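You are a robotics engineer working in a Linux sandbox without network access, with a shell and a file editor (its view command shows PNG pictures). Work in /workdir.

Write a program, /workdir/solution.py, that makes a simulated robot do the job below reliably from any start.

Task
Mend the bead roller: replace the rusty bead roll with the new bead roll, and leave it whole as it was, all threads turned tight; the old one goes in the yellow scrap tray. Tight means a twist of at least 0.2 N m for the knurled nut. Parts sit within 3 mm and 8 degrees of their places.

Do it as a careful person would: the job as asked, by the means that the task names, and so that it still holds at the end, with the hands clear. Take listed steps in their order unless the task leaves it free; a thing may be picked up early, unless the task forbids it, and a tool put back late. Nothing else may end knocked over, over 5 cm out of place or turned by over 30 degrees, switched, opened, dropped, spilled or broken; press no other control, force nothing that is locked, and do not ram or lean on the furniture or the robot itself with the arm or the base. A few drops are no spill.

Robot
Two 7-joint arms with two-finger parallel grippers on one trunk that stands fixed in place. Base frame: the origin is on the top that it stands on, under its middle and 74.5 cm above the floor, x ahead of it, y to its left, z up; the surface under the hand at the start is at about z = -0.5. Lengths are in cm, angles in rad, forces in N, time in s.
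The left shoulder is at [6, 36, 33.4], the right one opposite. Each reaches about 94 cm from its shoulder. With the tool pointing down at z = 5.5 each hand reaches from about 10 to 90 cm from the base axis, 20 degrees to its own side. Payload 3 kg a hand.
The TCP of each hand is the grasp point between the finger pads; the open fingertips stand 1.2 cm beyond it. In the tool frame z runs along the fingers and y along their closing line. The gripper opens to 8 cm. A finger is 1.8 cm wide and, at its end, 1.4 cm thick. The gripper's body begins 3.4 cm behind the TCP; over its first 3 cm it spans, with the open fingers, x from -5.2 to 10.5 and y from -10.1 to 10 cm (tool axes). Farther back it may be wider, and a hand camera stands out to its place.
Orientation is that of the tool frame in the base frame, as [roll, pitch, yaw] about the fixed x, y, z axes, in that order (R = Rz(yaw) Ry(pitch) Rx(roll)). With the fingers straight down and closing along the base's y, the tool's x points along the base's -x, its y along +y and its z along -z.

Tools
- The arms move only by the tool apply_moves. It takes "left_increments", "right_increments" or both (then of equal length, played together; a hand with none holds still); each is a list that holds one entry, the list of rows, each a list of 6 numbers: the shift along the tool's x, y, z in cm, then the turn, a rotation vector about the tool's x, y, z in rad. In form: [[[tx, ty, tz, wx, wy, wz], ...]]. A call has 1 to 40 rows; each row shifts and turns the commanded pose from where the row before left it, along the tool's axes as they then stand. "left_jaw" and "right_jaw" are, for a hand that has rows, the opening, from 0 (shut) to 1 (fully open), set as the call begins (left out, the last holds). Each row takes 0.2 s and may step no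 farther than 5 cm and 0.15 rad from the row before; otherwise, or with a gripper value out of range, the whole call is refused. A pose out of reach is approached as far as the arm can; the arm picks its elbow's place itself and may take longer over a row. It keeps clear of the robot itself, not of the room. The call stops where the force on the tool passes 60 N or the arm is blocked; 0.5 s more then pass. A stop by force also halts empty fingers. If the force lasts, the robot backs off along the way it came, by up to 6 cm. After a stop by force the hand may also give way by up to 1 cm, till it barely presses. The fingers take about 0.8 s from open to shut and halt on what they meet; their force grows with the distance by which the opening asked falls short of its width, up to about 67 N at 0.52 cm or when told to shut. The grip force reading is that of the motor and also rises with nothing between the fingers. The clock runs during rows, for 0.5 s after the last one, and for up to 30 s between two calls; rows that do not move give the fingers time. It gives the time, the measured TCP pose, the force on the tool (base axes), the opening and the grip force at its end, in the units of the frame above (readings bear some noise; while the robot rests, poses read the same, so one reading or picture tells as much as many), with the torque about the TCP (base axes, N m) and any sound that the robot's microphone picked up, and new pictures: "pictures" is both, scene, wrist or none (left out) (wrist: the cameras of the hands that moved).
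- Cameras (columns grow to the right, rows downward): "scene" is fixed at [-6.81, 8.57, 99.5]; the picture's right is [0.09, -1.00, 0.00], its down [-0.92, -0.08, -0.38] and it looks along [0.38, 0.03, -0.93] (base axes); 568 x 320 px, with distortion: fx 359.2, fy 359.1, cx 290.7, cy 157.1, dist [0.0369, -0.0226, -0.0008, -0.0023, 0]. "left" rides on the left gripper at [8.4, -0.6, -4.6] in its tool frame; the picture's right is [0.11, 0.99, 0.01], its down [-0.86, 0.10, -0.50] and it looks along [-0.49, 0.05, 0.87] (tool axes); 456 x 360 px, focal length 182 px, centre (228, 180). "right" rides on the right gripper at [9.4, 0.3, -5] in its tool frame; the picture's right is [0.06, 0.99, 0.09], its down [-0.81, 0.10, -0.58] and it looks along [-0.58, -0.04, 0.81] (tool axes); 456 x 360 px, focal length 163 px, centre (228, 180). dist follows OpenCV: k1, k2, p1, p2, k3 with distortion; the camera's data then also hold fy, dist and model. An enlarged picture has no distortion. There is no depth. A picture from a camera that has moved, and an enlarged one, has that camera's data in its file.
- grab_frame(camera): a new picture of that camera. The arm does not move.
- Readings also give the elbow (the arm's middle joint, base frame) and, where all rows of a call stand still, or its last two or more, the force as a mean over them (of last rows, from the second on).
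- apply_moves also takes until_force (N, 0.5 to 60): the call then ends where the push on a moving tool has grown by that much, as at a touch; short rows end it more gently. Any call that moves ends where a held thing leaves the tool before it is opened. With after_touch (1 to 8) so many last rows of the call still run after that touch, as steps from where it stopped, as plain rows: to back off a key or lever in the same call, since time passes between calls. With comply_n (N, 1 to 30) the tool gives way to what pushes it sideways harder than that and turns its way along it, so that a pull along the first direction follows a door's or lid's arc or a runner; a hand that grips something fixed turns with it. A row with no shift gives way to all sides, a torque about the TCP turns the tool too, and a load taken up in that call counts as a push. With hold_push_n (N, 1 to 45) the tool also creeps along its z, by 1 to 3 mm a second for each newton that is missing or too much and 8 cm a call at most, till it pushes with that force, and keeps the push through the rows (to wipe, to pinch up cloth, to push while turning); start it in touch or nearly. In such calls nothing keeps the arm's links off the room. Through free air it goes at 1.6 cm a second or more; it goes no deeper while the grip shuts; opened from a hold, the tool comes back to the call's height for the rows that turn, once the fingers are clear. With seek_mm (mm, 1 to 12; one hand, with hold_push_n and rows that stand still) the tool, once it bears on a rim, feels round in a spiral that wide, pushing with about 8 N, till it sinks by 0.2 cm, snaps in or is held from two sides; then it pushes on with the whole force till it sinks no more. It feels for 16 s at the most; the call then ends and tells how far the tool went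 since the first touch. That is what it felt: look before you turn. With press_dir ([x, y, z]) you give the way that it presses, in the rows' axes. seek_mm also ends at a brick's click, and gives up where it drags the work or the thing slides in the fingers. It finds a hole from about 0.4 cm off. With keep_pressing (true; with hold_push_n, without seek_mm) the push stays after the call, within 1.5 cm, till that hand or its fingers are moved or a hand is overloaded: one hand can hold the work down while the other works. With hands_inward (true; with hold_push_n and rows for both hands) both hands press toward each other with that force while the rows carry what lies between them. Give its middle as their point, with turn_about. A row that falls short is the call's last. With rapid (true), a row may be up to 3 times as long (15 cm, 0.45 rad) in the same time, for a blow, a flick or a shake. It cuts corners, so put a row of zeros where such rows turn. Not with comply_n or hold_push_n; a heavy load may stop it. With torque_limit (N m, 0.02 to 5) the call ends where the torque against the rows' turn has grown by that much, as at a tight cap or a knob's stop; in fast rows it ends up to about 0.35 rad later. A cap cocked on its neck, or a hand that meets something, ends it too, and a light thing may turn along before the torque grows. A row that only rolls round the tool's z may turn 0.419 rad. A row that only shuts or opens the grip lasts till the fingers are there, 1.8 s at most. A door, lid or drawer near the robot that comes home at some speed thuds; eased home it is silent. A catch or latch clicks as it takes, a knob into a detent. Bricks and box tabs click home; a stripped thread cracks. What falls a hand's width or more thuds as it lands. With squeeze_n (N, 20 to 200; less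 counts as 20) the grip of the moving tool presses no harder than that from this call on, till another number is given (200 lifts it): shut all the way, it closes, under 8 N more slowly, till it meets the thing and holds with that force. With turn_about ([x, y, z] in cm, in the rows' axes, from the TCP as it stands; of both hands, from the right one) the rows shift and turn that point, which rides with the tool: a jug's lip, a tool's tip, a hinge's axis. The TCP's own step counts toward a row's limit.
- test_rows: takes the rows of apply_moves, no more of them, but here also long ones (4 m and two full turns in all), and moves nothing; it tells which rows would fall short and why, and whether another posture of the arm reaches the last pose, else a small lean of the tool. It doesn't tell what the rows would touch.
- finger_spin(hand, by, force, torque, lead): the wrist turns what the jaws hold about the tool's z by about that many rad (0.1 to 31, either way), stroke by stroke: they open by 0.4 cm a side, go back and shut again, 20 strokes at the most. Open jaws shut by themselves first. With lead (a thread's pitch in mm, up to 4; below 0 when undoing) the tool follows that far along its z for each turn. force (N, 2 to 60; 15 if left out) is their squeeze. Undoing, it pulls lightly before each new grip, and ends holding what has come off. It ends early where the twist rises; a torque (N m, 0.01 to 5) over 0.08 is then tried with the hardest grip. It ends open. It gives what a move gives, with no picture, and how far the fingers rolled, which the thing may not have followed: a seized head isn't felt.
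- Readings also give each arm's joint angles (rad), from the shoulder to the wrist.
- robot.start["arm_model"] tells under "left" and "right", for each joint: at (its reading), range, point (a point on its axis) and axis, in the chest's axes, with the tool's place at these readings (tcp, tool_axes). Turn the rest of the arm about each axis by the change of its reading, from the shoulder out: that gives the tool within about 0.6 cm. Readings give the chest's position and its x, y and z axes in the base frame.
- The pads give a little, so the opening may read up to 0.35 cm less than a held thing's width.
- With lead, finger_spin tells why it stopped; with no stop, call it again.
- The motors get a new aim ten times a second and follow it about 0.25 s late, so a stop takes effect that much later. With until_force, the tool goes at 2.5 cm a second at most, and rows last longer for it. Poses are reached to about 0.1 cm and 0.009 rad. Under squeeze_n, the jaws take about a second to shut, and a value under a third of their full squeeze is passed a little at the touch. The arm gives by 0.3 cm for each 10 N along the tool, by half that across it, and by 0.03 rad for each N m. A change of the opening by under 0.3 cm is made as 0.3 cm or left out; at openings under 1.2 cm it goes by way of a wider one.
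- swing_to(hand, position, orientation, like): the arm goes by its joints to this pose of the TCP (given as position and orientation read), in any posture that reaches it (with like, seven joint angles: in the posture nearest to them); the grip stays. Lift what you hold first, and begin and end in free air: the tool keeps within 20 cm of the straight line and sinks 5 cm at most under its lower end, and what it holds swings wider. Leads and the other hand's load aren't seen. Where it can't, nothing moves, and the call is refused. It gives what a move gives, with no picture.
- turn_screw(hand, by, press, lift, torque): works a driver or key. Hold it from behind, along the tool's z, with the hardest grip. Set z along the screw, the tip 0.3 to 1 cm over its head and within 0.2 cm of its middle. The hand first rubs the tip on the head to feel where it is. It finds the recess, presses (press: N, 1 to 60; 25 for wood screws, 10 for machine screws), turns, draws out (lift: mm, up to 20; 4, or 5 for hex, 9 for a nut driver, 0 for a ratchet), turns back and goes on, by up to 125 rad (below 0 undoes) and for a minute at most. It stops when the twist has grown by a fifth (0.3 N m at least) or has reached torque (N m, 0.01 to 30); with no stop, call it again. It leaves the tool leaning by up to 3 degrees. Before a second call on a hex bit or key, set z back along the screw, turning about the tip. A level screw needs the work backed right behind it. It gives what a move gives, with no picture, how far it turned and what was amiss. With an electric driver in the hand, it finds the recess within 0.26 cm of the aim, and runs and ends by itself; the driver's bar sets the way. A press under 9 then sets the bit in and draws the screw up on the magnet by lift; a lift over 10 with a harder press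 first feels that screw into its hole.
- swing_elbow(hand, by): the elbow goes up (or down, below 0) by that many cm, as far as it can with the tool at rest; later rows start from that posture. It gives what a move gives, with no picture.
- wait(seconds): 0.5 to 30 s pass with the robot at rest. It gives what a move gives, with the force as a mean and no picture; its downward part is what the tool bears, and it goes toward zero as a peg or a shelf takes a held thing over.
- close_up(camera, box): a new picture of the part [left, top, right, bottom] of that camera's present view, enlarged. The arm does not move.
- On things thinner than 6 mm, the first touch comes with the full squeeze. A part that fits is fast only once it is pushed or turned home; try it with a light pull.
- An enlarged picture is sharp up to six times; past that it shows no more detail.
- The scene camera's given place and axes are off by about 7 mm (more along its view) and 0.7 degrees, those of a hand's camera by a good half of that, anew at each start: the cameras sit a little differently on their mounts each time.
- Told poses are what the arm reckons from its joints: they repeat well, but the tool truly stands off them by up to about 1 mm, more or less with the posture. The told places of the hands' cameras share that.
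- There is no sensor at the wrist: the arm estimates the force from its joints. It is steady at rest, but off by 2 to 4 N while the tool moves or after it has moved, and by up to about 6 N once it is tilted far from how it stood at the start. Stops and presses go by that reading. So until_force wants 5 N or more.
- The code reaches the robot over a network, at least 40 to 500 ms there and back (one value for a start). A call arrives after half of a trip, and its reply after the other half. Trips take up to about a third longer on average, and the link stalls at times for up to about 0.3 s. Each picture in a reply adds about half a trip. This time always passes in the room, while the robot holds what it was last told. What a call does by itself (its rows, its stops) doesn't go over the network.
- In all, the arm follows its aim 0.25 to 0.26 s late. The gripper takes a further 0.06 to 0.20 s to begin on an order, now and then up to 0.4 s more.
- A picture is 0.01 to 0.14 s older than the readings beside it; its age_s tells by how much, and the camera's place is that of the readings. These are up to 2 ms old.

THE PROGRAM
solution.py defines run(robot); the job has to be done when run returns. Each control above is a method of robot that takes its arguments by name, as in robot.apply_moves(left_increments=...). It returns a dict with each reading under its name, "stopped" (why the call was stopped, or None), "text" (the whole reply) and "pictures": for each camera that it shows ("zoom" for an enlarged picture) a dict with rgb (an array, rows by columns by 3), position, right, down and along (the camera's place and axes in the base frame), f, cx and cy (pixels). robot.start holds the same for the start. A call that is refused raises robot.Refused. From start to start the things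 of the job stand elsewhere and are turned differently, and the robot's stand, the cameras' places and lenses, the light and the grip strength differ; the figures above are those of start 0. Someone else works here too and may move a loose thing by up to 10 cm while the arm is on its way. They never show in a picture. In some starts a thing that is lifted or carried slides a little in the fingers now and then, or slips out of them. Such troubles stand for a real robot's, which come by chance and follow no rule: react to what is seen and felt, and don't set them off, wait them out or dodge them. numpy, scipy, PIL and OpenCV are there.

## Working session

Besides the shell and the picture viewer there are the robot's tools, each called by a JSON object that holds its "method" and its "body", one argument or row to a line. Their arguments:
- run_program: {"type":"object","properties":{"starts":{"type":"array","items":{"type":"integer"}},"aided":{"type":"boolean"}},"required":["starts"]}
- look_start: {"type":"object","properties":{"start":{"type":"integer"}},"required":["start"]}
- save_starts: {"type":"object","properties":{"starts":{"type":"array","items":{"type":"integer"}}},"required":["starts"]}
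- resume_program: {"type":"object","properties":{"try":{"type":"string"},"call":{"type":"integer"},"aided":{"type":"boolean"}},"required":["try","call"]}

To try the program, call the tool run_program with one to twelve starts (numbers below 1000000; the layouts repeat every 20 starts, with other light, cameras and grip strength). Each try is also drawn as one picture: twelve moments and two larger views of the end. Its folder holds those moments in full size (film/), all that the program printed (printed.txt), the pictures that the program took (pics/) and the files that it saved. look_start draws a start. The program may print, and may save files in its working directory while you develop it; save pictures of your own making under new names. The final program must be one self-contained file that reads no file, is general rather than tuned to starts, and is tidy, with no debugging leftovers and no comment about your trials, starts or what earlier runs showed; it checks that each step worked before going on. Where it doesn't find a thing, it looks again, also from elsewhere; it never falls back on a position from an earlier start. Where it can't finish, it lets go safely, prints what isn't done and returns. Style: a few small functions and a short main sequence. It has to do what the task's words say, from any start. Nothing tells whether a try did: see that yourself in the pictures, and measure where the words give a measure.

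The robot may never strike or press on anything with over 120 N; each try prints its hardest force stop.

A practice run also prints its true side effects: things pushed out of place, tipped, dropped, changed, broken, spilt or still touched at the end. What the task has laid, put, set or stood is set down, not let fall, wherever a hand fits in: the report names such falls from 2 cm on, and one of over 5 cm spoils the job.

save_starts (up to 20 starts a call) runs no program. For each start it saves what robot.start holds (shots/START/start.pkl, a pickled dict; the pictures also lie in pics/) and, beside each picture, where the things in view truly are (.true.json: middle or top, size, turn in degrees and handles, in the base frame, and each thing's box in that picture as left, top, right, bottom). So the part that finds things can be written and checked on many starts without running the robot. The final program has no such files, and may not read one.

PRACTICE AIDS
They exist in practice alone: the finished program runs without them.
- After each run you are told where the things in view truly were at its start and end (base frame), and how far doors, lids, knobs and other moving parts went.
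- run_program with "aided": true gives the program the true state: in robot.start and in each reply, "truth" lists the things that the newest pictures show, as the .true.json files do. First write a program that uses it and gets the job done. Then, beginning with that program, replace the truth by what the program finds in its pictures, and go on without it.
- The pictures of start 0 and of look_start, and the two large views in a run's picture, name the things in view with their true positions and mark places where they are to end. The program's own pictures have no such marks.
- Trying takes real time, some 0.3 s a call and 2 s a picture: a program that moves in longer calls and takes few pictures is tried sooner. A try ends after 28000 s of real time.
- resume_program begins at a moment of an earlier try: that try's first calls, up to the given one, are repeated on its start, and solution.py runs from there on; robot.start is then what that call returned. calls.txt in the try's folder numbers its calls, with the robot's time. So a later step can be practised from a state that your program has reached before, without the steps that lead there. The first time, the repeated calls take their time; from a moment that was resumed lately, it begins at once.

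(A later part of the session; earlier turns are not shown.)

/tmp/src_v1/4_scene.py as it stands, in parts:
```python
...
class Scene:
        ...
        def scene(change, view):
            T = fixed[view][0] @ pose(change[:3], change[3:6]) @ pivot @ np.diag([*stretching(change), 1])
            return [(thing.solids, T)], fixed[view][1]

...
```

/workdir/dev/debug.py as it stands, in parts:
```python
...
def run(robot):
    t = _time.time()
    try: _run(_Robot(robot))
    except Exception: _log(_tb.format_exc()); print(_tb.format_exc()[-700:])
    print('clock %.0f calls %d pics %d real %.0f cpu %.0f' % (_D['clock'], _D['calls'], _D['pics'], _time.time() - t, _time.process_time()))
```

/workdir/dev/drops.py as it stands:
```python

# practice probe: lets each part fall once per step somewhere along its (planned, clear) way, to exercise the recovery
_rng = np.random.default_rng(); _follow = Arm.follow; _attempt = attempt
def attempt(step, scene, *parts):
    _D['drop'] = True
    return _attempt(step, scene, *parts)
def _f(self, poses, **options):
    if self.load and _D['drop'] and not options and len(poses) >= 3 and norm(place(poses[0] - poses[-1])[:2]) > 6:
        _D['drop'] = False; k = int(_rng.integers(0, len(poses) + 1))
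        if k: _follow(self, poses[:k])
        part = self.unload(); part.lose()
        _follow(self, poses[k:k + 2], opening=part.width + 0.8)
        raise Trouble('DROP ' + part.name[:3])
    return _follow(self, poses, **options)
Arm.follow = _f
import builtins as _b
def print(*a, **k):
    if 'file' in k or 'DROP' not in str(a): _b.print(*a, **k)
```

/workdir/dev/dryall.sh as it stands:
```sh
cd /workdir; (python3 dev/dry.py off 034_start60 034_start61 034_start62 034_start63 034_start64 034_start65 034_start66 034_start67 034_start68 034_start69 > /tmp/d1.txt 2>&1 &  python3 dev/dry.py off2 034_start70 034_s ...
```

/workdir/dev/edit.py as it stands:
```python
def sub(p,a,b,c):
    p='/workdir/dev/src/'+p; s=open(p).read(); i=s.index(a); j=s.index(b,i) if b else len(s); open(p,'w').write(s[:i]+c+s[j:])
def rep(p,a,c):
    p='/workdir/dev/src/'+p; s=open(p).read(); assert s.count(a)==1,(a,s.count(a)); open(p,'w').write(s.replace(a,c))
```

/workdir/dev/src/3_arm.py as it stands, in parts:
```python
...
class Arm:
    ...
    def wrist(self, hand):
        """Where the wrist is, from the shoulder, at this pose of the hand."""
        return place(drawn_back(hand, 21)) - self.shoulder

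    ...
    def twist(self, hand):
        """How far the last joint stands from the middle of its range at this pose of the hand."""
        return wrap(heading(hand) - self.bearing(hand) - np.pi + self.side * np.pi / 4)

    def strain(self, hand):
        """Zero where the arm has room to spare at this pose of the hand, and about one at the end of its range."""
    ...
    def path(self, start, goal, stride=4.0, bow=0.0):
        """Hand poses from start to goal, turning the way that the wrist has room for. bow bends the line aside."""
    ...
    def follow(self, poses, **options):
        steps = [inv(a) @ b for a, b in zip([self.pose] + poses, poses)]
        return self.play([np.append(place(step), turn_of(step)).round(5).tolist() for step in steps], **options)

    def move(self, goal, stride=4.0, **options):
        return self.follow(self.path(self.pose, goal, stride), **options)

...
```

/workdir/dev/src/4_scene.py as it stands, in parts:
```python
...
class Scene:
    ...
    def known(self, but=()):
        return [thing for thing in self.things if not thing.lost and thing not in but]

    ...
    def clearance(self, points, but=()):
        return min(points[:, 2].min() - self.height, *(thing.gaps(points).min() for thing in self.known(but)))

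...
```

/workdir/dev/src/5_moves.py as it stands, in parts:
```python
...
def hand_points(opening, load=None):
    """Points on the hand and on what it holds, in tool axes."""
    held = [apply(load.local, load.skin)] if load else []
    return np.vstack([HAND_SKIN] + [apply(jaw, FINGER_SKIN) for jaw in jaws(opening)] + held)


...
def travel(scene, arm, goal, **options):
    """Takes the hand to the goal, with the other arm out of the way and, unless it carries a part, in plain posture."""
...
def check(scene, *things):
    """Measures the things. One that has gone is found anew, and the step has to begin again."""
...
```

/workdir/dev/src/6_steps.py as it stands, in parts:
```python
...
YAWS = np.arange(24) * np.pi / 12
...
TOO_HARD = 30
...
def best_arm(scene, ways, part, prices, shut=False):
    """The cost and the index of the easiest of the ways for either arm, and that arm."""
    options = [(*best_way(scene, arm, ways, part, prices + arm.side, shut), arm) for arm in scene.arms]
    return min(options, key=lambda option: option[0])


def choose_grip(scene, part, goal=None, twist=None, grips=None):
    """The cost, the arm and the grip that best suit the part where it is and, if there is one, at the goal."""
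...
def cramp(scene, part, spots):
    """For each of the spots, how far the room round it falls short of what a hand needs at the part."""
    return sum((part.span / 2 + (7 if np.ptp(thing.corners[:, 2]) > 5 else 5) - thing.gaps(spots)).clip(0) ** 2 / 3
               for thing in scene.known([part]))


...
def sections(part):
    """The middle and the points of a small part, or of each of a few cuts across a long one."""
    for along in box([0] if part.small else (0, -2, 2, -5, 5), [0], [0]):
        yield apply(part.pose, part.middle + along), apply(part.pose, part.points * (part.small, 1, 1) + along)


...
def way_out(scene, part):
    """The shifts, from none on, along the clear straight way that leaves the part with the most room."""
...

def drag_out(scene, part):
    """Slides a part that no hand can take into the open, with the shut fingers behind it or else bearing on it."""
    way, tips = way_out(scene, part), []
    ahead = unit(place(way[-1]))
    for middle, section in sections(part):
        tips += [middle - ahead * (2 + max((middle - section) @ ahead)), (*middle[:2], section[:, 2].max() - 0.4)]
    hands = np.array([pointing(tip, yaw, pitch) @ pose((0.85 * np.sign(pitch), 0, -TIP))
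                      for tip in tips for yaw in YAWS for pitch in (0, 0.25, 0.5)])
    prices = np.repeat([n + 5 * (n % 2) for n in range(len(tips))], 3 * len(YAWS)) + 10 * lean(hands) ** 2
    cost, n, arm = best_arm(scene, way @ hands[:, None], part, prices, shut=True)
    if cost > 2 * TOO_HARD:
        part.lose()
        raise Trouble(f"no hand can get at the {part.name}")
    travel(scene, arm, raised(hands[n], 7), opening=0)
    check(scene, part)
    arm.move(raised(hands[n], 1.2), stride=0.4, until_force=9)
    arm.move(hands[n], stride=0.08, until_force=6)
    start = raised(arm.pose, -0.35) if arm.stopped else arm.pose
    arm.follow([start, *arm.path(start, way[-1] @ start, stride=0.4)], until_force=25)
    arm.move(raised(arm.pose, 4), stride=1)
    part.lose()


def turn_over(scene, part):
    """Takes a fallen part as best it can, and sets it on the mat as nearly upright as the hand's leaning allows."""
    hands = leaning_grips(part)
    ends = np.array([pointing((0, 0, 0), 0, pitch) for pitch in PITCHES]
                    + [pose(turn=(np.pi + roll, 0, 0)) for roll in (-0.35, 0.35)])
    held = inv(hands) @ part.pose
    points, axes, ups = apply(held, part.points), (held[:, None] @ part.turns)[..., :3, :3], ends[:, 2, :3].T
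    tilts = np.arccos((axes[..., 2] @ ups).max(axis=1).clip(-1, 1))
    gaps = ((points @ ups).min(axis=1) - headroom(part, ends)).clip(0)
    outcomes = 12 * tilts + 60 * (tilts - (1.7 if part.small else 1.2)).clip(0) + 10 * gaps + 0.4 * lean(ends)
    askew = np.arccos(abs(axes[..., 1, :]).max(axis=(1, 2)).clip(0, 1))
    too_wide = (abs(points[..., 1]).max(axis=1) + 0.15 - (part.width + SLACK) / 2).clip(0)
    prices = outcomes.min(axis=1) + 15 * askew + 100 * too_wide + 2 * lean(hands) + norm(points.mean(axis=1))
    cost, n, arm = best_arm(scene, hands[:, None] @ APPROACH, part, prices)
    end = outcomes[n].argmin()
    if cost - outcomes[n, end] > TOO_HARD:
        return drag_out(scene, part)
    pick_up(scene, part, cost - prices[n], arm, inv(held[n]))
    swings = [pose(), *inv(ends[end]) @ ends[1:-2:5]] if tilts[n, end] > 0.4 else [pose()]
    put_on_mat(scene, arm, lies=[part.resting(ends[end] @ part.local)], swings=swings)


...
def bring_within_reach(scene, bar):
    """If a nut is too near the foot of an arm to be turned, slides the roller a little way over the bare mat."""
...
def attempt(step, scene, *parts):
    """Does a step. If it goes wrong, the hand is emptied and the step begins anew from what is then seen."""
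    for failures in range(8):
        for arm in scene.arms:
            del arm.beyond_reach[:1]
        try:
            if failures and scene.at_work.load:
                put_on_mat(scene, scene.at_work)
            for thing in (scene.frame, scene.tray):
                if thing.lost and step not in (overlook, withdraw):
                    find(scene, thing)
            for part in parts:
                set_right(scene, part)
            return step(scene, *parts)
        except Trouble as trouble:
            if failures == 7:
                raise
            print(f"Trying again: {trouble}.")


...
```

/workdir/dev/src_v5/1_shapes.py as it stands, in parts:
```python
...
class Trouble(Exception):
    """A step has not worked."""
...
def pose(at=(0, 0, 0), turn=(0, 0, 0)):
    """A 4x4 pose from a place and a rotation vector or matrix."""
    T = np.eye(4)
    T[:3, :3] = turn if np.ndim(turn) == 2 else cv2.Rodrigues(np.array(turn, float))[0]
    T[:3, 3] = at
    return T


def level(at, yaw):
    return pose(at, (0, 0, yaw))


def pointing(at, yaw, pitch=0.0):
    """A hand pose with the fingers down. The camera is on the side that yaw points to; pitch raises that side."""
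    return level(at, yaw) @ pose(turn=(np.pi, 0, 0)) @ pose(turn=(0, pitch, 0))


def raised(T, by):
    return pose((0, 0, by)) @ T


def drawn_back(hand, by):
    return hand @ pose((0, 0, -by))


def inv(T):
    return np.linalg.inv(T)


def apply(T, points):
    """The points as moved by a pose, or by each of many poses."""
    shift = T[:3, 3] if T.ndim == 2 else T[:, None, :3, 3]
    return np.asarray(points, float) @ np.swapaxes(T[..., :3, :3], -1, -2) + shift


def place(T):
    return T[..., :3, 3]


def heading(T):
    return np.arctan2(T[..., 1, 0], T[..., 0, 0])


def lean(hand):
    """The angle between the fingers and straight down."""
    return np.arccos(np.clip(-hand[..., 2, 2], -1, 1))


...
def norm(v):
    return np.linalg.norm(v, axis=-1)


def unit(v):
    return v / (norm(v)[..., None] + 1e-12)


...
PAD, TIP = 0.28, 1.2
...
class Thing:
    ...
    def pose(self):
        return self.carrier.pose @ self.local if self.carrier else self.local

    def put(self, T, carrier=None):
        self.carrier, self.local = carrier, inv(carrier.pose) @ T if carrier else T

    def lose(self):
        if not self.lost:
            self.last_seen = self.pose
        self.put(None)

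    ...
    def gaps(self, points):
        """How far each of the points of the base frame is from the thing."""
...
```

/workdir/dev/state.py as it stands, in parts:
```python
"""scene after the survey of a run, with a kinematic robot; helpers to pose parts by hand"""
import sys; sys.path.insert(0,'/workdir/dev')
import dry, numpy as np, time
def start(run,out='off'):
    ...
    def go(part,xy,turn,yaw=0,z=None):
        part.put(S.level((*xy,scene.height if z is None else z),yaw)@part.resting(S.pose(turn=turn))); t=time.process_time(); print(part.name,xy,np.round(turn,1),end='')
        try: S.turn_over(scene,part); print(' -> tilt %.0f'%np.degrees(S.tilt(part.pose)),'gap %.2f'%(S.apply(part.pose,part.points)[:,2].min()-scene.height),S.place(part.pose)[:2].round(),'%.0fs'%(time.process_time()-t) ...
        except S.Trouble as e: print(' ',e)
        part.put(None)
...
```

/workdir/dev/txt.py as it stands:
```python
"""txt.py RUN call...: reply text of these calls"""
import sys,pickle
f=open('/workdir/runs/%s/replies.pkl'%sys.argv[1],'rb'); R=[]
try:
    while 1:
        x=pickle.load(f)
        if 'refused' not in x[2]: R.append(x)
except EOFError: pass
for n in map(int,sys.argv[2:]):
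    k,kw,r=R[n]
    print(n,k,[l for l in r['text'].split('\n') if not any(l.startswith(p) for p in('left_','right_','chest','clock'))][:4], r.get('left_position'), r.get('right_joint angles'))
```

```bash
cat /tmp/bash_jobs.1000/645a3dd3ab60/stdout /tmp/bash_jobs.1000/645a3dd3ab60/stderr
```

```text
034_start60 1.2r 0.8r 0.2r 0.2r 0.2r 2.5r 6.0l 4.2l 0.2r 0.2r 0.2r 0.1r 2.0r 0.0r 1.7r | knu[36 -3] knu[36 27] bri[ 45 -33] kee[ 36 -12] kee[ 39 -24] new[45 45] | clear (1.56, 0.0, 90) strain (3.0, 0.34, 123)
034_start61 1.6r 2.4r 0.2r 0.2r 0.2r 5.3l 8.4l 0.3r 0.2r 0.2r 0.0r 2.2r 0.0r 1.5r | knu[33 0] knu[ 39 -21] bri[ 51 -30] kee[36 24] kee[36 9] | clear (1.55, 0.0, 129) strain (3.09, 0.4, 108)
034_start62 1.6r 0.3r 0.1r 0.0r 0.1r 4.5r 11.3l 3.8l 2.6r 0.1r 0.0r 0.1r 0.8r 0.0r 1.2r | knu[36 -9] knu[33 12] bri[ 51 -27] kee[36 0] kee[30 21] new[36 51] | clear (1.35, 0.0, 185) strain (3.15, 0.57, 108)
034_start63 0.3r 0.7r 1.1r 0.2r 1.7r 2.3r 5.2l 4.7l 0.2r 0.9r 0.6r 0.0r 1.1r 0.6r 1.4r | knu[18 3] knu[39 12] bri[ 54 -27] kee[36 6] kee[24 6] new[42 54] | clear (1.36, 0.0, 42) strain (4.44, 0.28, 85)
034_start64 0.6r 0.9r 0.1r 0.1r 0.1r 2.3r 7.6l 4.0l 0.1r 0.1r 0.1r 0.2r 0.7r 0.2r 1.7r | knu[15 9] knu[36 27] bri[ 51 -24] kee[ 42 -12] kee[ 48 -15] new[42 54] | clear (1.86, 0.0, 129) strain (3.07, 0.41, 123)
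034_start65 0.0r 0.7r 2.5r 0.0r 0.0r 0.0r 1.6r 9.4l 0.0r 0.0r 0.0r 0.0r 1.5r 0.4r 1.7r 0.0r | knu[42 15] knu[39 24] bri[ 57 -27] kee[18 -3] kee[45 21] | clear (1.57, 0.0, 97) strain (3.01, 0.26, 116)
034_start66 1.5r 0.2r 0.0r 0.0r 0.1r 3.0r 1.8r 0.2r 0.1r 0.0r 0.0r 0.7r 0.1r 1.0r | knu[24 9] knu[42 18] bri[ 51 -39] kee[18 3] kee[24 15] | clear (0.89, 0.0, 82) strain (3.03, 0.28, 100)
034_start67 0.0r 2.0r 1.8r 0.0r 0.0r 0.0r 3.7r 7.3l 4.0l 0.3r 0.1r 0.0r 0.9r 1.2r 0.0r 2.0r 0.0r | knu[33 30] knu[ 39 -18] bri[ 42 -36] kee[15 9] kee[18 0] new[42 51] | clear (1.47, 0.1, 86) strain (3.03, 0.38, 104)
034_start68 4.4r 1.6r 0.3r 0.3r 0.3r 2.2r 6.9l 4.1l 0.4r 0.3r 0.3r 0.1r 0.3r 0.1r 2.2r | knu[18 -3] knu[33 30] bri[ 54 -30] kee[36 3] kee[36 21] new[42 45] | clear (1.24, 0.0, 154) strain (3.05, 0.34, 67)
034_start69 1.9r 1.2r 0.0r 0.0r 0.0r 3.4r 8.3l 0.0r 0.0r 0.0r 0.0r 1.1r 0.0r 2.0r | knu[24 12] knu[39 0] bri[ 54 -30] kee[27 3] kee[18 6] | clear (1.42, 0.0, 90) strain (3.01, 0.49, 109)
034_start70 1.8r 1.3r 0.2r 0.2r 0.2r 4.2r 3.6l 0.2r 0.2r 0.2r 0.1r 1.9r 0.0r 2.1r | knu[18 0] knu[39 -3] bri[ 48 -21] kee[15 9] kee[33 27] | clear (0.93, 0.0, 41) strain (3.03, 0.47, 98)
034_start71 11.1r 1.3r 2.1r 0.1r 0.1r 0.1r 3.0r 5.8l 3.9l 0.1r 0.1r 0.1r 0.0r 2.1r 0.0r 1.7r 0.1r | knu[36 0] knu[39 15] bri[ 48 -27] kee[33 24] kee[39 24] new[48 51] | clear (1.38, 0.0, 166) strain (3.0, 0.64, 221)
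035_start72 0.8r 1.9r 0.0r 0.0r 0.0r 2.0r 8.0l 0.0r 0.0r 0.0r 0.0r 1.6r 0.0r 1.1r | knu[18 -3] knu[36 18] bri[ 54 -39] kee[18 6] kee[27 15] | clear (1.24, 0.0, 144) strain (4.41, 0.01, 98)
035_start73 2.1r 2.0r 0.1r 0.1r 0.1r 2.1r 4.7l 0.1r 0.1r 0.1r 0.0r 1.2r 0.0r 1.7r | knu[33 27] knu[18 6] bri[ 54 -24] kee[48 -9] kee[24 -6] | clear (1.57, 0.0, 82) strain (3.04, 0.0, 43)
035_start74 2.2r 1.8r 0.1r 0.1r 0.1r 2.2r 17.1l 4.1l 0.1r 0.4r 0.1r 0.1r 1.4r 0.2r 1.0r | knu[18 -3] knu[39 27] bri[ 57 -30] kee[39 3] kee[15 9] new[42 51] | clear (0.94, 0.0, 41) strain (1.47, 0.1, 133)
035_start75 1.8r 1.1r 0.1r 0.1r 0.1r 2.8r 5.2l 4.1l 0.1r 0.1r 0.1r 0.0r 2.0r 0.0r 1.9r | knu[24 12] knu[30 -6] bri[ 54 -36] kee[18 6] kee[18 -3] new[51 39] | clear (1.24, 0.0, 91) strain (3.15, 0.19, 110)
035_start76 3.1r 2.6r 0.4r 0.2r 0.2r 0.2r 4.1r 26.5l 4.0l 0.4r 0.3r 0.2r 0.8r 1.8r 0.0r 1.2r 0.1r | knu[18 0] knu[36 24] bri[ 45 -36] kee[27 0] kee[33 -3] new[42 39] | clear (1.23, 0.0, 47) strain (1.82, 1.36, 114)
035_start77 2.3l 1.3r 0.3r 0.3r 0.3r 2.1r 2.6r 0.2r 0.3r 0.3r 2.1l 0.4r 0.0r 2.1r | knu[18 -9] knu[30 21] bri[ 54 -24] kee[39 18] kee[42 6] | clear (0.61, 0.0, 42) strain (3.31, 0.43, 109)
035_start78 1.0r 0.6r 0.3r 0.3r 0.3r 1.8r 7.0l 0.3r 2.1r 0.3r 0.1r 0.2r 0.0r 1.4r | knu[42 18] knu[24 -6] bri[ 54 -27] kee[42 6] kee[30 0] | clear (1.49, 0.02, 63) strain (4.02, 0.59, 109)
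035_start79 1.7r 1.1r 0.3r 0.3r 0.3r 2.2r 4.4l 1.4r 1.3r 0.3r 0.0r 2.1r 0.0r 0.3r | knu[33 24] knu[24 -6] bri[ 57 -30] kee[39 -3] kee[33 -3] | clear (1.57, 0.0, 80) strain (6.53, 0.34, 202)

real	11m12.489s
user	21m37.029s
sys	0m12.786s
```

```bash
cd /workdir && python3 - <<'E'
import sys; sys.path.insert(0,'/workdir/dev')
from edit import *
rep('6_steps.py','''        for arm in scene.arms:
            del arm.beyond_reach[:1]
''','''        if failures % 4 == 0:
            for arm in scene.arms:
                arm.beyond_reach.clear()
''')
rep('6_steps.py','(7 if np.ptp(thing.corners[:, 2]) > 5 else 5)','min(4.3 + np.ptp(thing.corners[:, 2]) / 4, 11)')
E
cat > /tmp/t4.py <<'E'
import sys; sys.path.insert(0,'/workdir/dev')
from state import *
for run in sys.argv[1:]:
    S,scene,(nuts,bar,keepers,old,new),go=start(run)
    S.bring_within_reach(scene,bar)
    for p in (*nuts,bar,*keepers,old): p.put(None)
    c,arm,g=S.choose_grip(scene,new); h=new.pose@g
    w=arm.wrist(h); u=h[:2,2]@S.unit(w[:2])
    print(run,'%.1f'%c,arm.name,S.place(h).round(1),'lean %.2f u %.2f twist %.2f r %.1f'%(S.lean(h),u,arm.twist(h),S.norm(w[:2])),[(round(float(arm.strain(S.drawn_back(h,b))),2),round(scene.clearance(S.apply(S.drawn_back(h,b),S.hand_points(new.width+1.2)),[new]),2),round(scene.clearance(S.apply(S.drawn_back(h,b),S.HAND_SKIN),[new]),2)) for b in (0,3.5,7)])
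E
python3 /tmp/t4.py 035_start76 035_start74 034_start62 2>&1 | sed 's/np.float64//g'; SRC=src_v5 python3 /tmp/t4.py 035_start76 035_start74 034_start62| sed 's/np.float64//g'; grep -h -B1 -A8 "reach_for new" runs/033_start56/log.txt | head -12 | cut -c1-200
```

```text
035_start76 26.5 left [22.9 33.4  2.3] lean 0.60 u -0.56 twist 0.87 r 28.9 [(1.36, (0.3), (0.92)), (0.7, (1.16), (3.04)), (0.05, (3.24), (3.24))]
035_start74 17.1 left [29.9 39.3  3.1] lean 0.74 u -0.67 twist -0.22 r 38.1 [(0.0, (0.15), (0.32)), (0.0, (2.33), (2.33)), (0.0, (1.49), (1.49))]
034_start62 11.3 left [26.  34.   3.1] lean 0.59 u -0.54 twist 1.00 r 31.3 [(0.57, (0.58), (2.89)), (0.0, (2.12), (3.12)), (0.0, (3.01), (3.01))]
035_start76 26.5 left [22.9 33.4  2.3] lean 0.60 u -0.56 twist 0.87 r 28.9 [(1.36, (0.3), (0.92)), (0.7, (1.16), (3.04)), (0.05, (3.24), (3.24))]
035_start74 17.1 left [29.9 39.3  3.1] lean 0.74 u -0.67 twist -0.22 r 38.1 [(0.0, (0.15), (0.32)), (0.0, (2.33), (2.33)), (0.0, (1.49), (1.49))]
034_start62 11.3 left [26.  34.   3.1] lean 0.59 u -0.54 twist 1.00 r 31.3 [(0.57, (0.58), (2.89)), (0.0, (2.12), (3.12)), (0.0, (3.01), (3.01))]
 337.7 177   grip 27.8 left [22.95 33.25  2.27] in part [-2.2   0.    0.23] lean 0.59 twist 0.89 strain 1.42 clear 0.25 2.0s
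 337.7 177   > reach_for new roll left
 349.5 178    . apply_ r 18  [ 42.14 -47.89  37.93] F [ 1.1 -1.6 -0.5] Mz -0.08 w 4.26 q [-2.35  0.61  2.26  2.26 -0.44  1.63  0.12] 
 352.3 179    . apply_ l 10 {'left_jaw': 0.53} [26.81 33.18  8.13] F [-2.8  1.4  0.2] Mz 0.27 w 4.26 q [-0.05 -0.03  0.14  2.91  0.09  0.85  0.04] 
 352.3 180    m048 roll rest OK - sc [0.88 0.97] d [0.   0.07 0.  ] [0.0, 0.0, 0.002] ERR [-0.08 -0.01 -0.1 ] yaw 0 tilt 0/0 0.1s
 352.3 180    m049 new roll OK - sc [0.74 1.  ] d [ 0.04 -0.01  0.01] [0.0, 0.006, -0.006] ERR [-0.1  -0.01 -0.03] yaw 0 tilt 11/0 0.0s
 354.9 181    . apply_ l 4 {'until_force': 9} [24.72 33.29  4.84] F [-1.4 -0.2  1.3] Mz 0.19 w 4.26 q [-0.04  0.08  0.14  2.96  0.09  0.7   0.04] 
 354.9 182    m050 roll rest OK - sc [0.8  0.94] d [-0.04 -0.01 -0.  ] [0.0, 0.0, -0.001] ERR [-0.12 -0.02 -0.1 ] yaw -0 tilt 0/0 0.1s
 354.9 182    m051 new roll OK - sc [0.69 1.  ] d [-0.06 -0.    0.05] [-0.0, -0.001, -0.006] ERR [-0.16 -0.01  0.01] yaw -0 tilt 11/0 0.0s
 357.7 183    . apply_ l 8 {'until_force': 9} [22.98 33.31  2.29] F [-2.3  1.5  1. ] Mz 0.24 w 4.26 q [-0.04  0.19  0.14  2.97  0.08  0.58  0.04] 
--
 373.0 191   grip 4.1 left [40.33 41.56  1.15] in part [-1.56  0.    0.28] lean 0.06 twist 0.90 strain 0.00 clear 0.65 0.6s
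```

```bash
cd /workdir && cat > dev/cases.py <<'E'
"""plans the recovery for parts posed where the drop probes left them"""
import sys; sys.path.insert(0,'/workdir/dev')
from state import *
C={'035_start73':[('bar',(40.4,.4),-127,0,(0,0,0)),('new',(40.6,4.5),-111,0,(0,.15,0))],'035_start75':[('bar',(46.9,-4.5),-78,0,(0,0,0)),('new',(48.6,-8),-90,0,(0,.15,0))],'035_start76':[('bar',(30.9,-10.5),-74,0,(0,0,0))],
'035_start78':[('nut',(17.6,2.16),0,0,(0,0,0))],'035_start79':[('nut',(38.2,13),0,1.17,(0,0,0))],'035_start80':[('bar',(38.8,-1.1),-86,0,(0,0,0))],'035_start81':[('bar',(27.6,2.4),-126,0,(0,0,0))],
'034_start63':[('kee',(45.6,8.6),40,0,(2.3,0,0)),('nut',(36,3),0,0,(0,np.pi,0)),('kee',(36,3),60,0,(0,np.pi,0)),('kee',(36,3),200,0,(0,np.pi/2,0)),('kee',(36,3),20,0,(0,np.pi/2,0)),('nut',(45.3,8.6),0,0,(0,np.pi,0))]}
for run in [r for r in C if r[-2:] in sys.argv[1:]]:
    S,scene,(nuts,bar,keepers,old,new),go=start(run)
    S.bring_within_reach(scene,bar)
    for p in nuts: p.put(None)
    ba=S.best_arm
    def b(scene,ways,part,prices,shut=False):
        c,n,arm=ba(scene,ways,part,prices,shut); h=ways[n,0]
        print(' [%s %.0f-%.0f'%('DRAG' if shut else 'grip',c,prices[n]),end='')
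        if shut: print(' tip',n//72,arm.name[0],S.place(h).round(1),'yaw %.0f lean %.2f'%(np.degrees(S.heading(h)),S.lean(h)),'shift',S.place(ways[n,-1]-h)[:2].round(1),end='')
        print(']',end=''); return c,n,arm
    S.best_arm=b
    for k,xy,yaw,z,turn in C[run]:
        part=dict(bar=bar,nut=nuts[0],kee=keepers[0],new=new)[k]; part.lose=lambda: None
        go(part,xy,turn,np.radians(yaw),scene.height+z)
E
(python3 dev/cases.py 73 75 76 78 > /tmp/c1.txt 2>&1 & python3 dev/cases.py 79 80 81 63 > /tmp/c2.txt 2>&1; wait); cat /tmp/c1.txt /tmp/c2.txt | sed 's/  */ /g'
```

```text
bridge bar (40.4, 0.4) [0 0 0] [grip 493-7] [DRAG 7-0 tip 0 r [39.9 3.4 0.9] yaw -45 lean 0.00 shift [ 1.7 -9.8]] -> tilt 0 gap 0.00 [40. 0.] 21s
new roll (40.6, 4.5) [0. 0.2 0. ] [grip 492-5] [DRAG 4-3 tip 2 r [39.7 9.5 2.9] yaw 165 lean 0.25 shift [ 3.4 -9.4]] -> tilt 9 gap -0.00 [41. 4.] 27s
bridge bar (46.9, -4.5) [0 0 0] [grip 13185-6] [DRAG 8-8 tip 3 r [46.5 -2.5 1. ] yaw 180 lean 0.00 shift [-0.7 -3.9]] -> tilt 0 gap 0.00 [47. -4.] 16s
new roll (48.6, -8) [0. 0.2 0. ] [grip 15012-8] [DRAG 20-8 tip 3 r [48.6 -6. 4.4] yaw 165 lean 0.00 shift [-9.4 3.4]] -> tilt 9 gap 0.00 [49. -8.] 21s
bridge bar (30.9, -10.5) [0 0 0] [grip 127-2] [DRAG 5-6 tip 1 r [ 30.9 -10.5 0.9] yaw -165 lean 0.00 shift [2. 3.5]] -> tilt 0 gap 0.00 [ 31. -10.] 5s
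knurled nut (17.6, 2.16) [0 0 0] [grip 258-5] [DRAG 19-7 tip 1 l [17.5 2.7 2.1] yaw 105 lean 0.25 shift [ -0. -10.]] -> tilt 0 gap 0.00 [18. 2.] 61s
knurled nut (38.2, 13) [0 0 0] [grip 514-1] [DRAG 432-8 tip 1 r [38.1 12.9 3.6] yaw -120 lean 0.50 shift [-1.7 9.8]] no hand can get at the knurled nut
bridge bar (38.8, -1.1) [0 0 0] [grip 14969-6] [DRAG 5-6 tip 1 r [38.8 -1.1 1.1] yaw 180 lean 0.00 shift [-3.4 -9.4]] -> tilt 0 gap 0.00 [39. -1.] 6s
bridge bar (27.6, 2.4) [0 0 0] [grip 118-6] [DRAG 6-7 tip 1 r [27.9 1.9 1.6] yaw -60 lean 0.25 shift [7. 0.]] -> tilt 0 gap 0.00 [28. 2.] 25s
keeper (45.6, 8.6) [2.3 0. 0. ] [grip 88-86] [DRAG 21-8 tip 1 r [45.7 8.5 3.5] yaw -30 lean 0.50 shift [-9.8 -1.7]] -> tilt 132 gap 0.00 [45. 9.] 10s
knurled nut (36, 3) [0. 3.1 0. ] [grip 35-32] pick 3.0 left pitch -0.45 yaw 60 clear 0.27 strain 0.4 -> tilt 101 gap 0.42 [ 51. -18.] 3s
keeper (36, 3) [0. 3.1 0. ] [grip 33-33] pick -0.5 right pitch -0.45 yaw -45 clear 0.24 strain 0.2 -> tilt 101 gap 0.19 [ 48. -17.] 4s
keeper (36, 3) [0. 1.6 0. ] [grip 9-9] pick -0.2 right pitch -0.20 yaw -160 clear 0.25 strain 0.3 -> tilt 33 gap 0.00 [ 48. -14.] 11s
keeper (36, 3) [0. 1.6 0. ] [grip 7-8] pick -0.8 right pitch -0.20 yaw 20 clear 0.22 strain 0.0 -> tilt 33 gap 0.00 [ 48. -14.] 14s
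knurled nut (45.3, 8.6) [0. 3.1 0. ] [grip 39-32] pick 7.5 right pitch -0.45 yaw 180 clear 0.27 strain 0.9 -> tilt 101 gap 0.42 [ 42. -29.] 16s
```

```bash
cd /workdir && cat > dev/turns.py <<'E'
"""turns.py RUN...: per drop, the tilts that the part went through"""
import sys,re
for run in sys.argv[1:]:
    out=[];last='?';held='?'
    for l in open('/workdir/runs/%s/log.txt'%run):
        m=re.search(r'[Rm]\d+ (knu|kee|bri|rus|new).*? OK (\S+) .*tilt (\d+)/(\d+)',l)
        if m:
            if m.group(2) in('right','left'): held=m.group(3)
            else: last=m.group(3)+'/'+m.group(4)
        if 'TROUBLE' in l:
            t=l.split('TROUBLE ')[1].strip(); out.append('| '+t[5:] if 'DROP' in t else '!'+''.join(w[:3] for w in t.split()[1:]))
        if '> turn_over' in l: out.append(last)
        if '> drag_out' in l: out.append('DRAG')
        if '= lower' in l and out and out[-1][0].isdigit() and '>' not in out[-1]: out[-1]+='>'+held
    print(run[-7:],*out)
E
python3 dev/turns.py $(ls runs | grep 035_) | cut -c1-420
```

```text
start72 | knu | knu | bri | kee 90/91>34 90/90>26 | kee | rus | new !newrolisnowtobesee !newrolisnowtobesee !rigarmdoenotreathafar !newrolisnowtobesee !newrolisnowtobesee !newrolisnowtobesee !newrolisnowtobesee
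start73 | knu | knu | bri 0/0 !hancangetatthebribar 0/0 !hancangetatthebribar 0/1 !hancangetatthebribar 0/0 !hancangetatthebribar 0/0 !hancangetatthebribar 0/0 !hancangetatthebribar 0/1 !hancangetatthebribar
start74 | knu | knu | bri | kee | kee 0/38>0 !rigarmdoenotreathafar !rigarmdoenotreathafar !rigarmdoenotreathafar !rigarmdoenotreathafar !rigarmdoenotreathafar !rigarmdoenotreathafar !rigarmdoenotreathafar !rigarmdoenotreathafar !rigarmdoenotreathafar !rigarmdoenotreathafar !rigarmdoenotreathafar !rigarmdoenotreathafar !rigarmdoenotreathafar !rigarmdoenotreathafar !rigarmdoenotreathafar
start75 | knu | knu | bri | kee | kee 90/89>39 90/91>26 | rus | new | kee 0/1>0 | kee 154/154>144 180/119 !keewasnotwheithadbee 180/180>101 90/90>26 30/26>0 | bri 0/0 !hancangetatthebribar 0/0 !hancangetatthebribar 0/0 !hancangetatthebribar 0/0 !hancangetatthebribar 0/0 !hancangetatthebribar 0/0 !hancangetatthebribar 0/0 !hancangetatthebribar
start76 | knu | knu | bri 0/1 !hancangetatthebribar 0/1 !hancangetatthebribar 0/0 !hancangetatthebribar 0/1 !hancangetatthebribar 0/0 !hancangetatthebribar 0/0 !hancangetatthebribar 0/0 !hancangetatthebribar
start77 | knu 90/90>70 | knu 180/179 !hancangetattheknunut 180/179>121 180/179>102 90/90>18 !rigarmdoenotreathafar !rigarmdoenotreathafar !rigarmdoenotreathafar !rigarmdoenotreathafar !rigarmdoenotreathafar !rigarmdoenotreathafar !rigarmdoenotreathafar !rigarmdoenotreathafar
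start78 !knunutslioutofthefin | knu 0/0 !hancangetattheknunut 0/1 !hancangetattheknunut 0/1 !hancangetattheknunut 0/0 !hancangetattheknunut 0/0 !hancangetattheknunut 0/0 !hancangetattheknunut 0/1 !rigarmdoenotreathafar
start79 | knu 0/2 !hancangetattheknunut 0/2 !hancangetattheknunut 0/1 !hancangetattheknunut 0/1 !hancangetattheknunut 0/0 !hancangetattheknunut 0/1 !hancangetattheknunut 0/1 !hancangetattheknunut
start80 | knu 0/178 !rigarmdoenotreathafar 0/178 !knunutwasnotwheithadbee 0/178 !knunutwasnotwheithadbee 0/178>118 180/179>100 | knu | bri 180/0 !hancangetatthebribar 180/0 !hancangetatthebribar 180/0 !hancangetatthebribar 180/0 !hancangetatthebribar 180/0 !hancangetatthebribar 180/0 !hancangetatthebribar 180/0 !hancangetatthebribar
start81 | knu !knunutdoenotcomfre | knu !knunutdoenotcomfre !knunutdoenotcomfre !knunutdoenotcomfre !knunutdoenotcomfre !knunutdoenotcomfre !knunutdoenotcomfre | bri 0/1 !hancangetatthebribar 0/1 !hancangetatthebribar 0/1 !hancangetatthebribar 0/0 !hancangetatthebribar 0/1 !hancangetatthebribar 0/2 !hancangetatthebribar 0/1 !hancangetatthebribar
start82 | knu | knu 0/179>101 90/90>26 180/179>101 90/91>26 0/17>2 | bri | kee 90/91>18 | kee 38/37>2 | rus | new | kee !keeslioutofthefin 90/90>70 67/66>70 30/17>16 | kee 0/179>100 !rigarmdoenotreathafar !rigarmdoenotreathafar !rigarmdoenotreathafar !rigarmdoenotreathafar !rigarmdoenotreathafar !rigarmdoenotreathafar !rigarmdoenotreathafar !rigarmdoenotreathafar !rigarmdoenotreathafar !rigarmdoenotreathafar !rigarmd
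start83 | knu | knu 180/177>97 90/86>15 | bri 180/1>180 | kee 90/90>31 90/91 !keewasnotwheithadbee 90/90 !keewasnotwheithadbee 90/91 !keewasnotwheithadbee 90/90 !keewasnotwheithadbee 90/91 !keewasnotwheithadbee 90/90 !keewasnotwheithadbee 90/90 !keewasnotwheithadbee
```

```bash
cd /workdir && python3 - <<'E'
import sys; sys.path.insert(0,'/workdir/dev')
from edit import *
sub('6_steps.py','def drag_out','def turn_over','''def dragging_hands(part, ahead):
    """Hand poses, with their prices, that set the shut fingers behind the part or else press them on its top."""
    for n, (middle, section) in enumerate(sections(part)):
        top = np.append(middle[:2], section[:, 2].max() - 0.7)
        tips = middle - ahead * (2 + max((middle - section) @ ahead)), top - 1.4 * ahead, top + 0.7 * ahead
        for (k, tip), yaw, pitch in itertools.product(enumerate(tips), YAWS, (0, 0.25, -0.25, 0.5, -0.5)):
            yield pointing(tip, yaw, pitch) @ pose((0.85 * np.sign(pitch), 0, -TIP)), 2 * n + 3 * k + 8 * pitch ** 2


def drag_out(scene, part):
    """Slides a part that no hand can take into the open."""
    way = way_out(scene, part)
    hands, prices = map(np.array, zip(*dragging_hands(part, unit(place(way[-1])))))
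    cost, n, arm = best_arm(scene, way @ hands[:, None], part, prices, shut=True)
    if cost > 2 * TOO_HARD:
        part.lose()
        raise Trouble(f"no hand can get at the {part.name}")
    travel(scene, arm, drawn_back(raised(hands[n], 1.3), 6), opening=0)
    check(scene, part)
    arm.move(raised(hands[n], 1.3), stride=0.3, until_force=9)
    start = hands[n] if arm.move(hands[n], stride=0.08, until_force=6) else raised(arm.pose, -0.35)
    arm.follow([start, *arm.path(start, way[-1] @ start, stride=0.3)], until_force=25)
    arm.move(drawn_back(arm.pose, 4), stride=1)
    part.lose()


''')
rep('6_steps.py','''    outcomes = 12 * tilts + 60 * (tilts - (1.7 if part.small else 1.2)).clip(0) + 10 * gaps + 0.4 * lean(ends)
''','''    outcomes = np.interp(tilts, (0, 0.4, 0.6, 1.7 if part.small else 1.2, np.pi), (0, 5, 19, 22, 120))
    outcomes += 10 * gaps + 0.4 * lean(ends)
''')
E
sed -i 's/n\/\/72/n\/\/120/; s/S.lean(h)),/np.arcsin(h[2,0])),/' dev/cases.py
(python3 dev/cases.py 73 75 76 78 > /tmp/c1.txt 2>&1 & python3 dev/cases.py 79 80 81 63 > /tmp/c2.txt 2>&1; wait); cat /tmp/c1.txt /tmp/c2.txt | sed 's/  */ /g'; awk 'length>120' dev/src/*.py
```

```text
bridge bar (40.4, 0.4) [0 0 0] [grip 493-7] [DRAG 7-0 tip 0 r [39.9 3.4 0.9] yaw -45 lean 0.00 shift [ 1.7 -9.8]] -> tilt 0 gap 0.00 [40. 0.] 37s
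new roll (40.6, 4.5) [0. 0.2 0. ] [grip 492-5] [DRAG 3-4 tip 1 r [39.6 6. 3.7] yaw 165 lean 0.25 shift [ 3.4 -9.4]] -> tilt 9 gap -0.00 [41. 4.] 26s
bridge bar (46.9, -4.5) [0 0 0] [grip 13185-6] [DRAG 1-0 tip 0 r [47.9 -2. 1.1] yaw 180 lean -0.25 shift [-0.7 -3.9]] -> tilt 0 gap 0.00 [47. -4.] 5s
new roll (48.6, -8) [0. 0.2 0. ] [grip 15012-8] [DRAG 60-6 tip 2 r [47.9 -7.8 3.8] yaw 165 lean 0.00 shift [-9.4 3.4]] -> tilt 9 gap 0.00 [49. -8.] 20s
bridge bar (30.9, -10.5) [0 0 0] [grip 127-2] [DRAG 12-6 tip 2 r [ 30.7 -10. 0.7] yaw -165 lean 0.25 shift [2. 3.5]] -> tilt 0 gap 0.00 [ 31. -10.] 15s
knurled nut (17.6, 2.16) [0 0 0] [grip 258-5] [DRAG 16-8 tip 2 l [17.5 1.6 1.9] yaw 120 lean 0.50 shift [ -0. -10.]] -> tilt 0 gap 0.00 [18. 2.] 65s
knurled nut (38.2, 13) [0 0 0] [grip 514-1] [DRAG 134-8 tip 2 r [38.1 13.5 3.3] yaw -90 lean 0.50 shift [-1.7 9.8]] no hand can get at the knurled nut
bridge bar (38.8, -1.1) [0 0 0] [grip 14969-6] [DRAG 7-2 tip 3 r [39.5 3.3 1.1] yaw 180 lean 0.00 shift [-3.4 -9.4]] -> tilt 0 gap 0.00 [39. -1.] 15s
bridge bar (27.6, 2.4) [0 0 0] [grip 118-6] [DRAG 4-3 tip 1 r [26.2 2.4 1.1] yaw -75 lean 0.00 shift [7. 0.]] -> tilt 0 gap 0.00 [28. 2.] 41s
keeper (45.6, 8.6) [2.3 0. 0. ] [grip 88-86] [DRAG 7-6 tip 2 r [45.4 8.5 3.1] yaw 180 lean -0.25 shift [-9.8 -1.7]] -> tilt 132 gap 0.00 [45. 9.] 12s
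knurled nut (36, 3) [0. 3.1 0. ] [grip 36-33] pick 3.0 left pitch -0.45 yaw 60 clear 0.27 strain 0.4 -> tilt 101 gap 0.42 [ 51. -18.] 3s
keeper (36, 3) [0. 3.1 0. ] [grip 34-34] pick -0.5 right pitch -0.45 yaw -45 clear 0.24 strain 0.2 -> tilt 101 gap 0.19 [ 48. -17.] 4s
keeper (36, 3) [0. 1.6 0. ] [grip 14-14] pick -0.2 right pitch -0.20 yaw -160 clear 0.25 strain 0.3 -> tilt 26 gap 0.41 [ 42. -29.] 2s
keeper (36, 3) [0. 1.6 0. ] [grip 13-14] pick -0.8 right pitch -0.20 yaw 20 clear 0.43 strain 0.0 -> tilt 26 gap 0.41 [ 42. -29.] 2s
knurled nut (45.3, 8.6) [0. 3.1 0. ] [grip 41-33] pick 7.5 right pitch -0.45 yaw 180 clear 0.27 strain 0.9 -> tilt 101 gap 0.42 [ 42. -29.] 11s
```

```bash
cd /workdir && cat > /tmp/t5.py <<'E'
import sys; sys.path.insert(0,'/workdir/dev')
from state import *
S,scene,(nuts,bar,keepers,old,new),go=start('035_start79')
p=nuts[0]; p.put(S.level((38.2,13,scene.height+1.17),0)); F=S.inv(scene.frame.pose)
print(S.place(F@p.pose),scene.frame.span)
ahead=S.unit(np.array([-1.7,9.8,0])); top=S.apply(p.pose,(0,0,1.36))
for dz in (.7,0):
  for yaw in (-80,100):
    for pitch in (-.5,-.25,0,.25,.5,.75):
        h=S.pointing(top+.7*ahead-(0,0,dz),np.radians(yaw),pitch)@S.pose((.85*np.sign(pitch),0,-S.TIP))
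        P=S.hand_points(0); g=np.min([t.gaps(S.apply(h,P)) for t in scene.known([p])],axis=0); i=g.argmin()
        print(dz,yaw,pitch,'%.2f'%g[i],P[i].round(1),S.apply(F@h,P[i]).round(1),'all %.2f'%scene.clearance(S.apply(h,P),[p]),'hand %.2f'%scene.clearance(S.apply(h,S.HAND_SKIN),[p]),[round(float(a.strain(h)),1) for a in scene.arms])
E
python3 /tmp/t5.py | sed 's/  */ /g'
```

```text
[7.16 2.12 1.17] 19.295823515917515
0.7 -80 -0.5 -1.13 [ 1.8 8.5 -4.1] [-1.4 -0.4 6. ] all -1.13 hand -1.13 [1.1, 2.3]
0.7 -80 -0.25 -0.67 [ 1.2 2.3 -2. ] [4.8 1.8 4.9] all -0.67 hand -0.63 [0.3, 2.0]
0.7 -80 0 -0.67 [ 0.7 2.3 -2. ] [4.8 2.2 5. ] all -0.67 hand -0.59 [0.0, 1.7]
0.7 -80 0.25 -0.67 [ 0.7 2.3 -2. ] [4.8 2.2 5.3] all -0.67 hand -0.59 [0.0, 2.0]
0.7 -80 0.5 -0.40 [ 1.1 2.1 -1.4] [5.1 2.4 5.1] all -0.40 hand 0.59 [0.0, 2.2]
0.7 -80 0.75 0.07 [ 0.7 1.6 -0.6] [5.6 3. 4.2] all 0.07 hand 0.90 [0.0, 2.4]
0.7 100 -0.5 -0.40 [-1.1 -2.1 -1.4] [5.1 2.4 5.1] all -0.40 hand -0.33 [2.3, 1.1]
0.7 100 -0.25 -0.67 [-0.7 -2.3 -2. ] [4.8 2.2 5.3] all -0.67 hand -0.59 [2.0, 0.3]
0.7 100 0 -0.67 [-0.7 -2.3 -2. ] [4.8 2.2 5. ] all -0.67 hand -0.59 [1.7, 0.0]
0.7 100 0.25 -0.67 [-1.2 -2.3 -2. ] [4.8 1.8 4.9] all -0.67 hand -0.66 [2.1, 0.0]
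0.7 100 0.5 -1.13 [-1.8 -8.5 -4.1] [-1.4 -0.4 6. ] all -1.13 hand -1.13 [2.4, 0.0]
0.7 100 0.75 -1.03 [ 0. -4.9 -3.4] [2.2 0.4 5.8] all -1.03 hand -1.03 [2.7, 0.0]
0 -80 -0.5 -1.30 [ 1.5 5.8 -3.4] [1.3 0.2 6.3] all -1.30 hand -1.30 [1.1, 2.3]
0 -80 -0.25 -0.67 [ 1.2 2.3 -2. ] [4.8 1.8 5.6] all -0.67 hand -0.56 [0.3, 2.0]
0 -80 0 -0.67 [ 1.2 2.3 -2.8] [4.8 1.7 6.5] all -0.67 hand -0.57 [0.0, 1.7]
0 -80 0.25 -0.67 [ 1.2 2.3 -2.4] [4.8 1.8 6.5] all -0.67 hand -0.16 [0.0, 2.0]
0 -80 0.5 -0.38 [ 1.1 2.1 -1.4] [5.1 2.4 5.8] all -0.38 hand 0.82 [0.0, 2.2]
0 -80 0.75 0.07 [ 0.7 1.6 -0.6] [5.6 3. 4.9] all 0.07 hand 1.60 [0.0, 2.4]
0 100 -0.5 -0.38 [-1.1 -2.1 -1.4] [5.1 2.4 5.8] all -0.38 hand -0.37 [2.3, 1.1]
0 100 -0.25 -0.67 [-1.2 -2.3 -2.4] [4.8 1.8 6.5] all -0.67 hand -0.46 [2.0, 0.3]
0 100 0 -0.67 [-1.2 -2.3 -2.8] [4.8 1.7 6.5] all -0.67 hand -0.57 [1.7, 0.0]
0 100 0.25 -0.67 [-1.2 -2.3 -2. ] [4.8 1.8 5.6] all -0.67 hand -0.66 [2.1, 0.0]
0 100 0.5 -1.30 [-1.5 -5.8 -3.4] [1.3 0.2 6.3] all -1.30 hand -1.30 [2.4, 0.0]
0 100 0.75 -1.39 [-0.8 -8.5 -3.4] [-1.4 -0.1 6. ] all -1.39 hand -1.39 [2.7, 0.0]
```

```bash
cd /workdir && python3 - <<'E'
import sys; sys.path.insert(0,'/workdir/dev')
from edit import *
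rep('6_steps.py','(0, 0.25, -0.25, 0.5, -0.5)','np.arange(-2, 4) / 4')
E
cat >> dev/drops.py <<'E'
_find = find
def find(scene, thing):
    try: return _find(scene, thing)
    except Trouble as t:
        if 'nowhere' in str(t): raise RuntimeError(str(t))
        raise
E
sed -i 's/print(_tb.format_exc()\[-700:\])/print(_tb.format_exc()[-200:])/' dev/debug.py
python3 dev/build.py debug drops
```

```text
1654 lines
```

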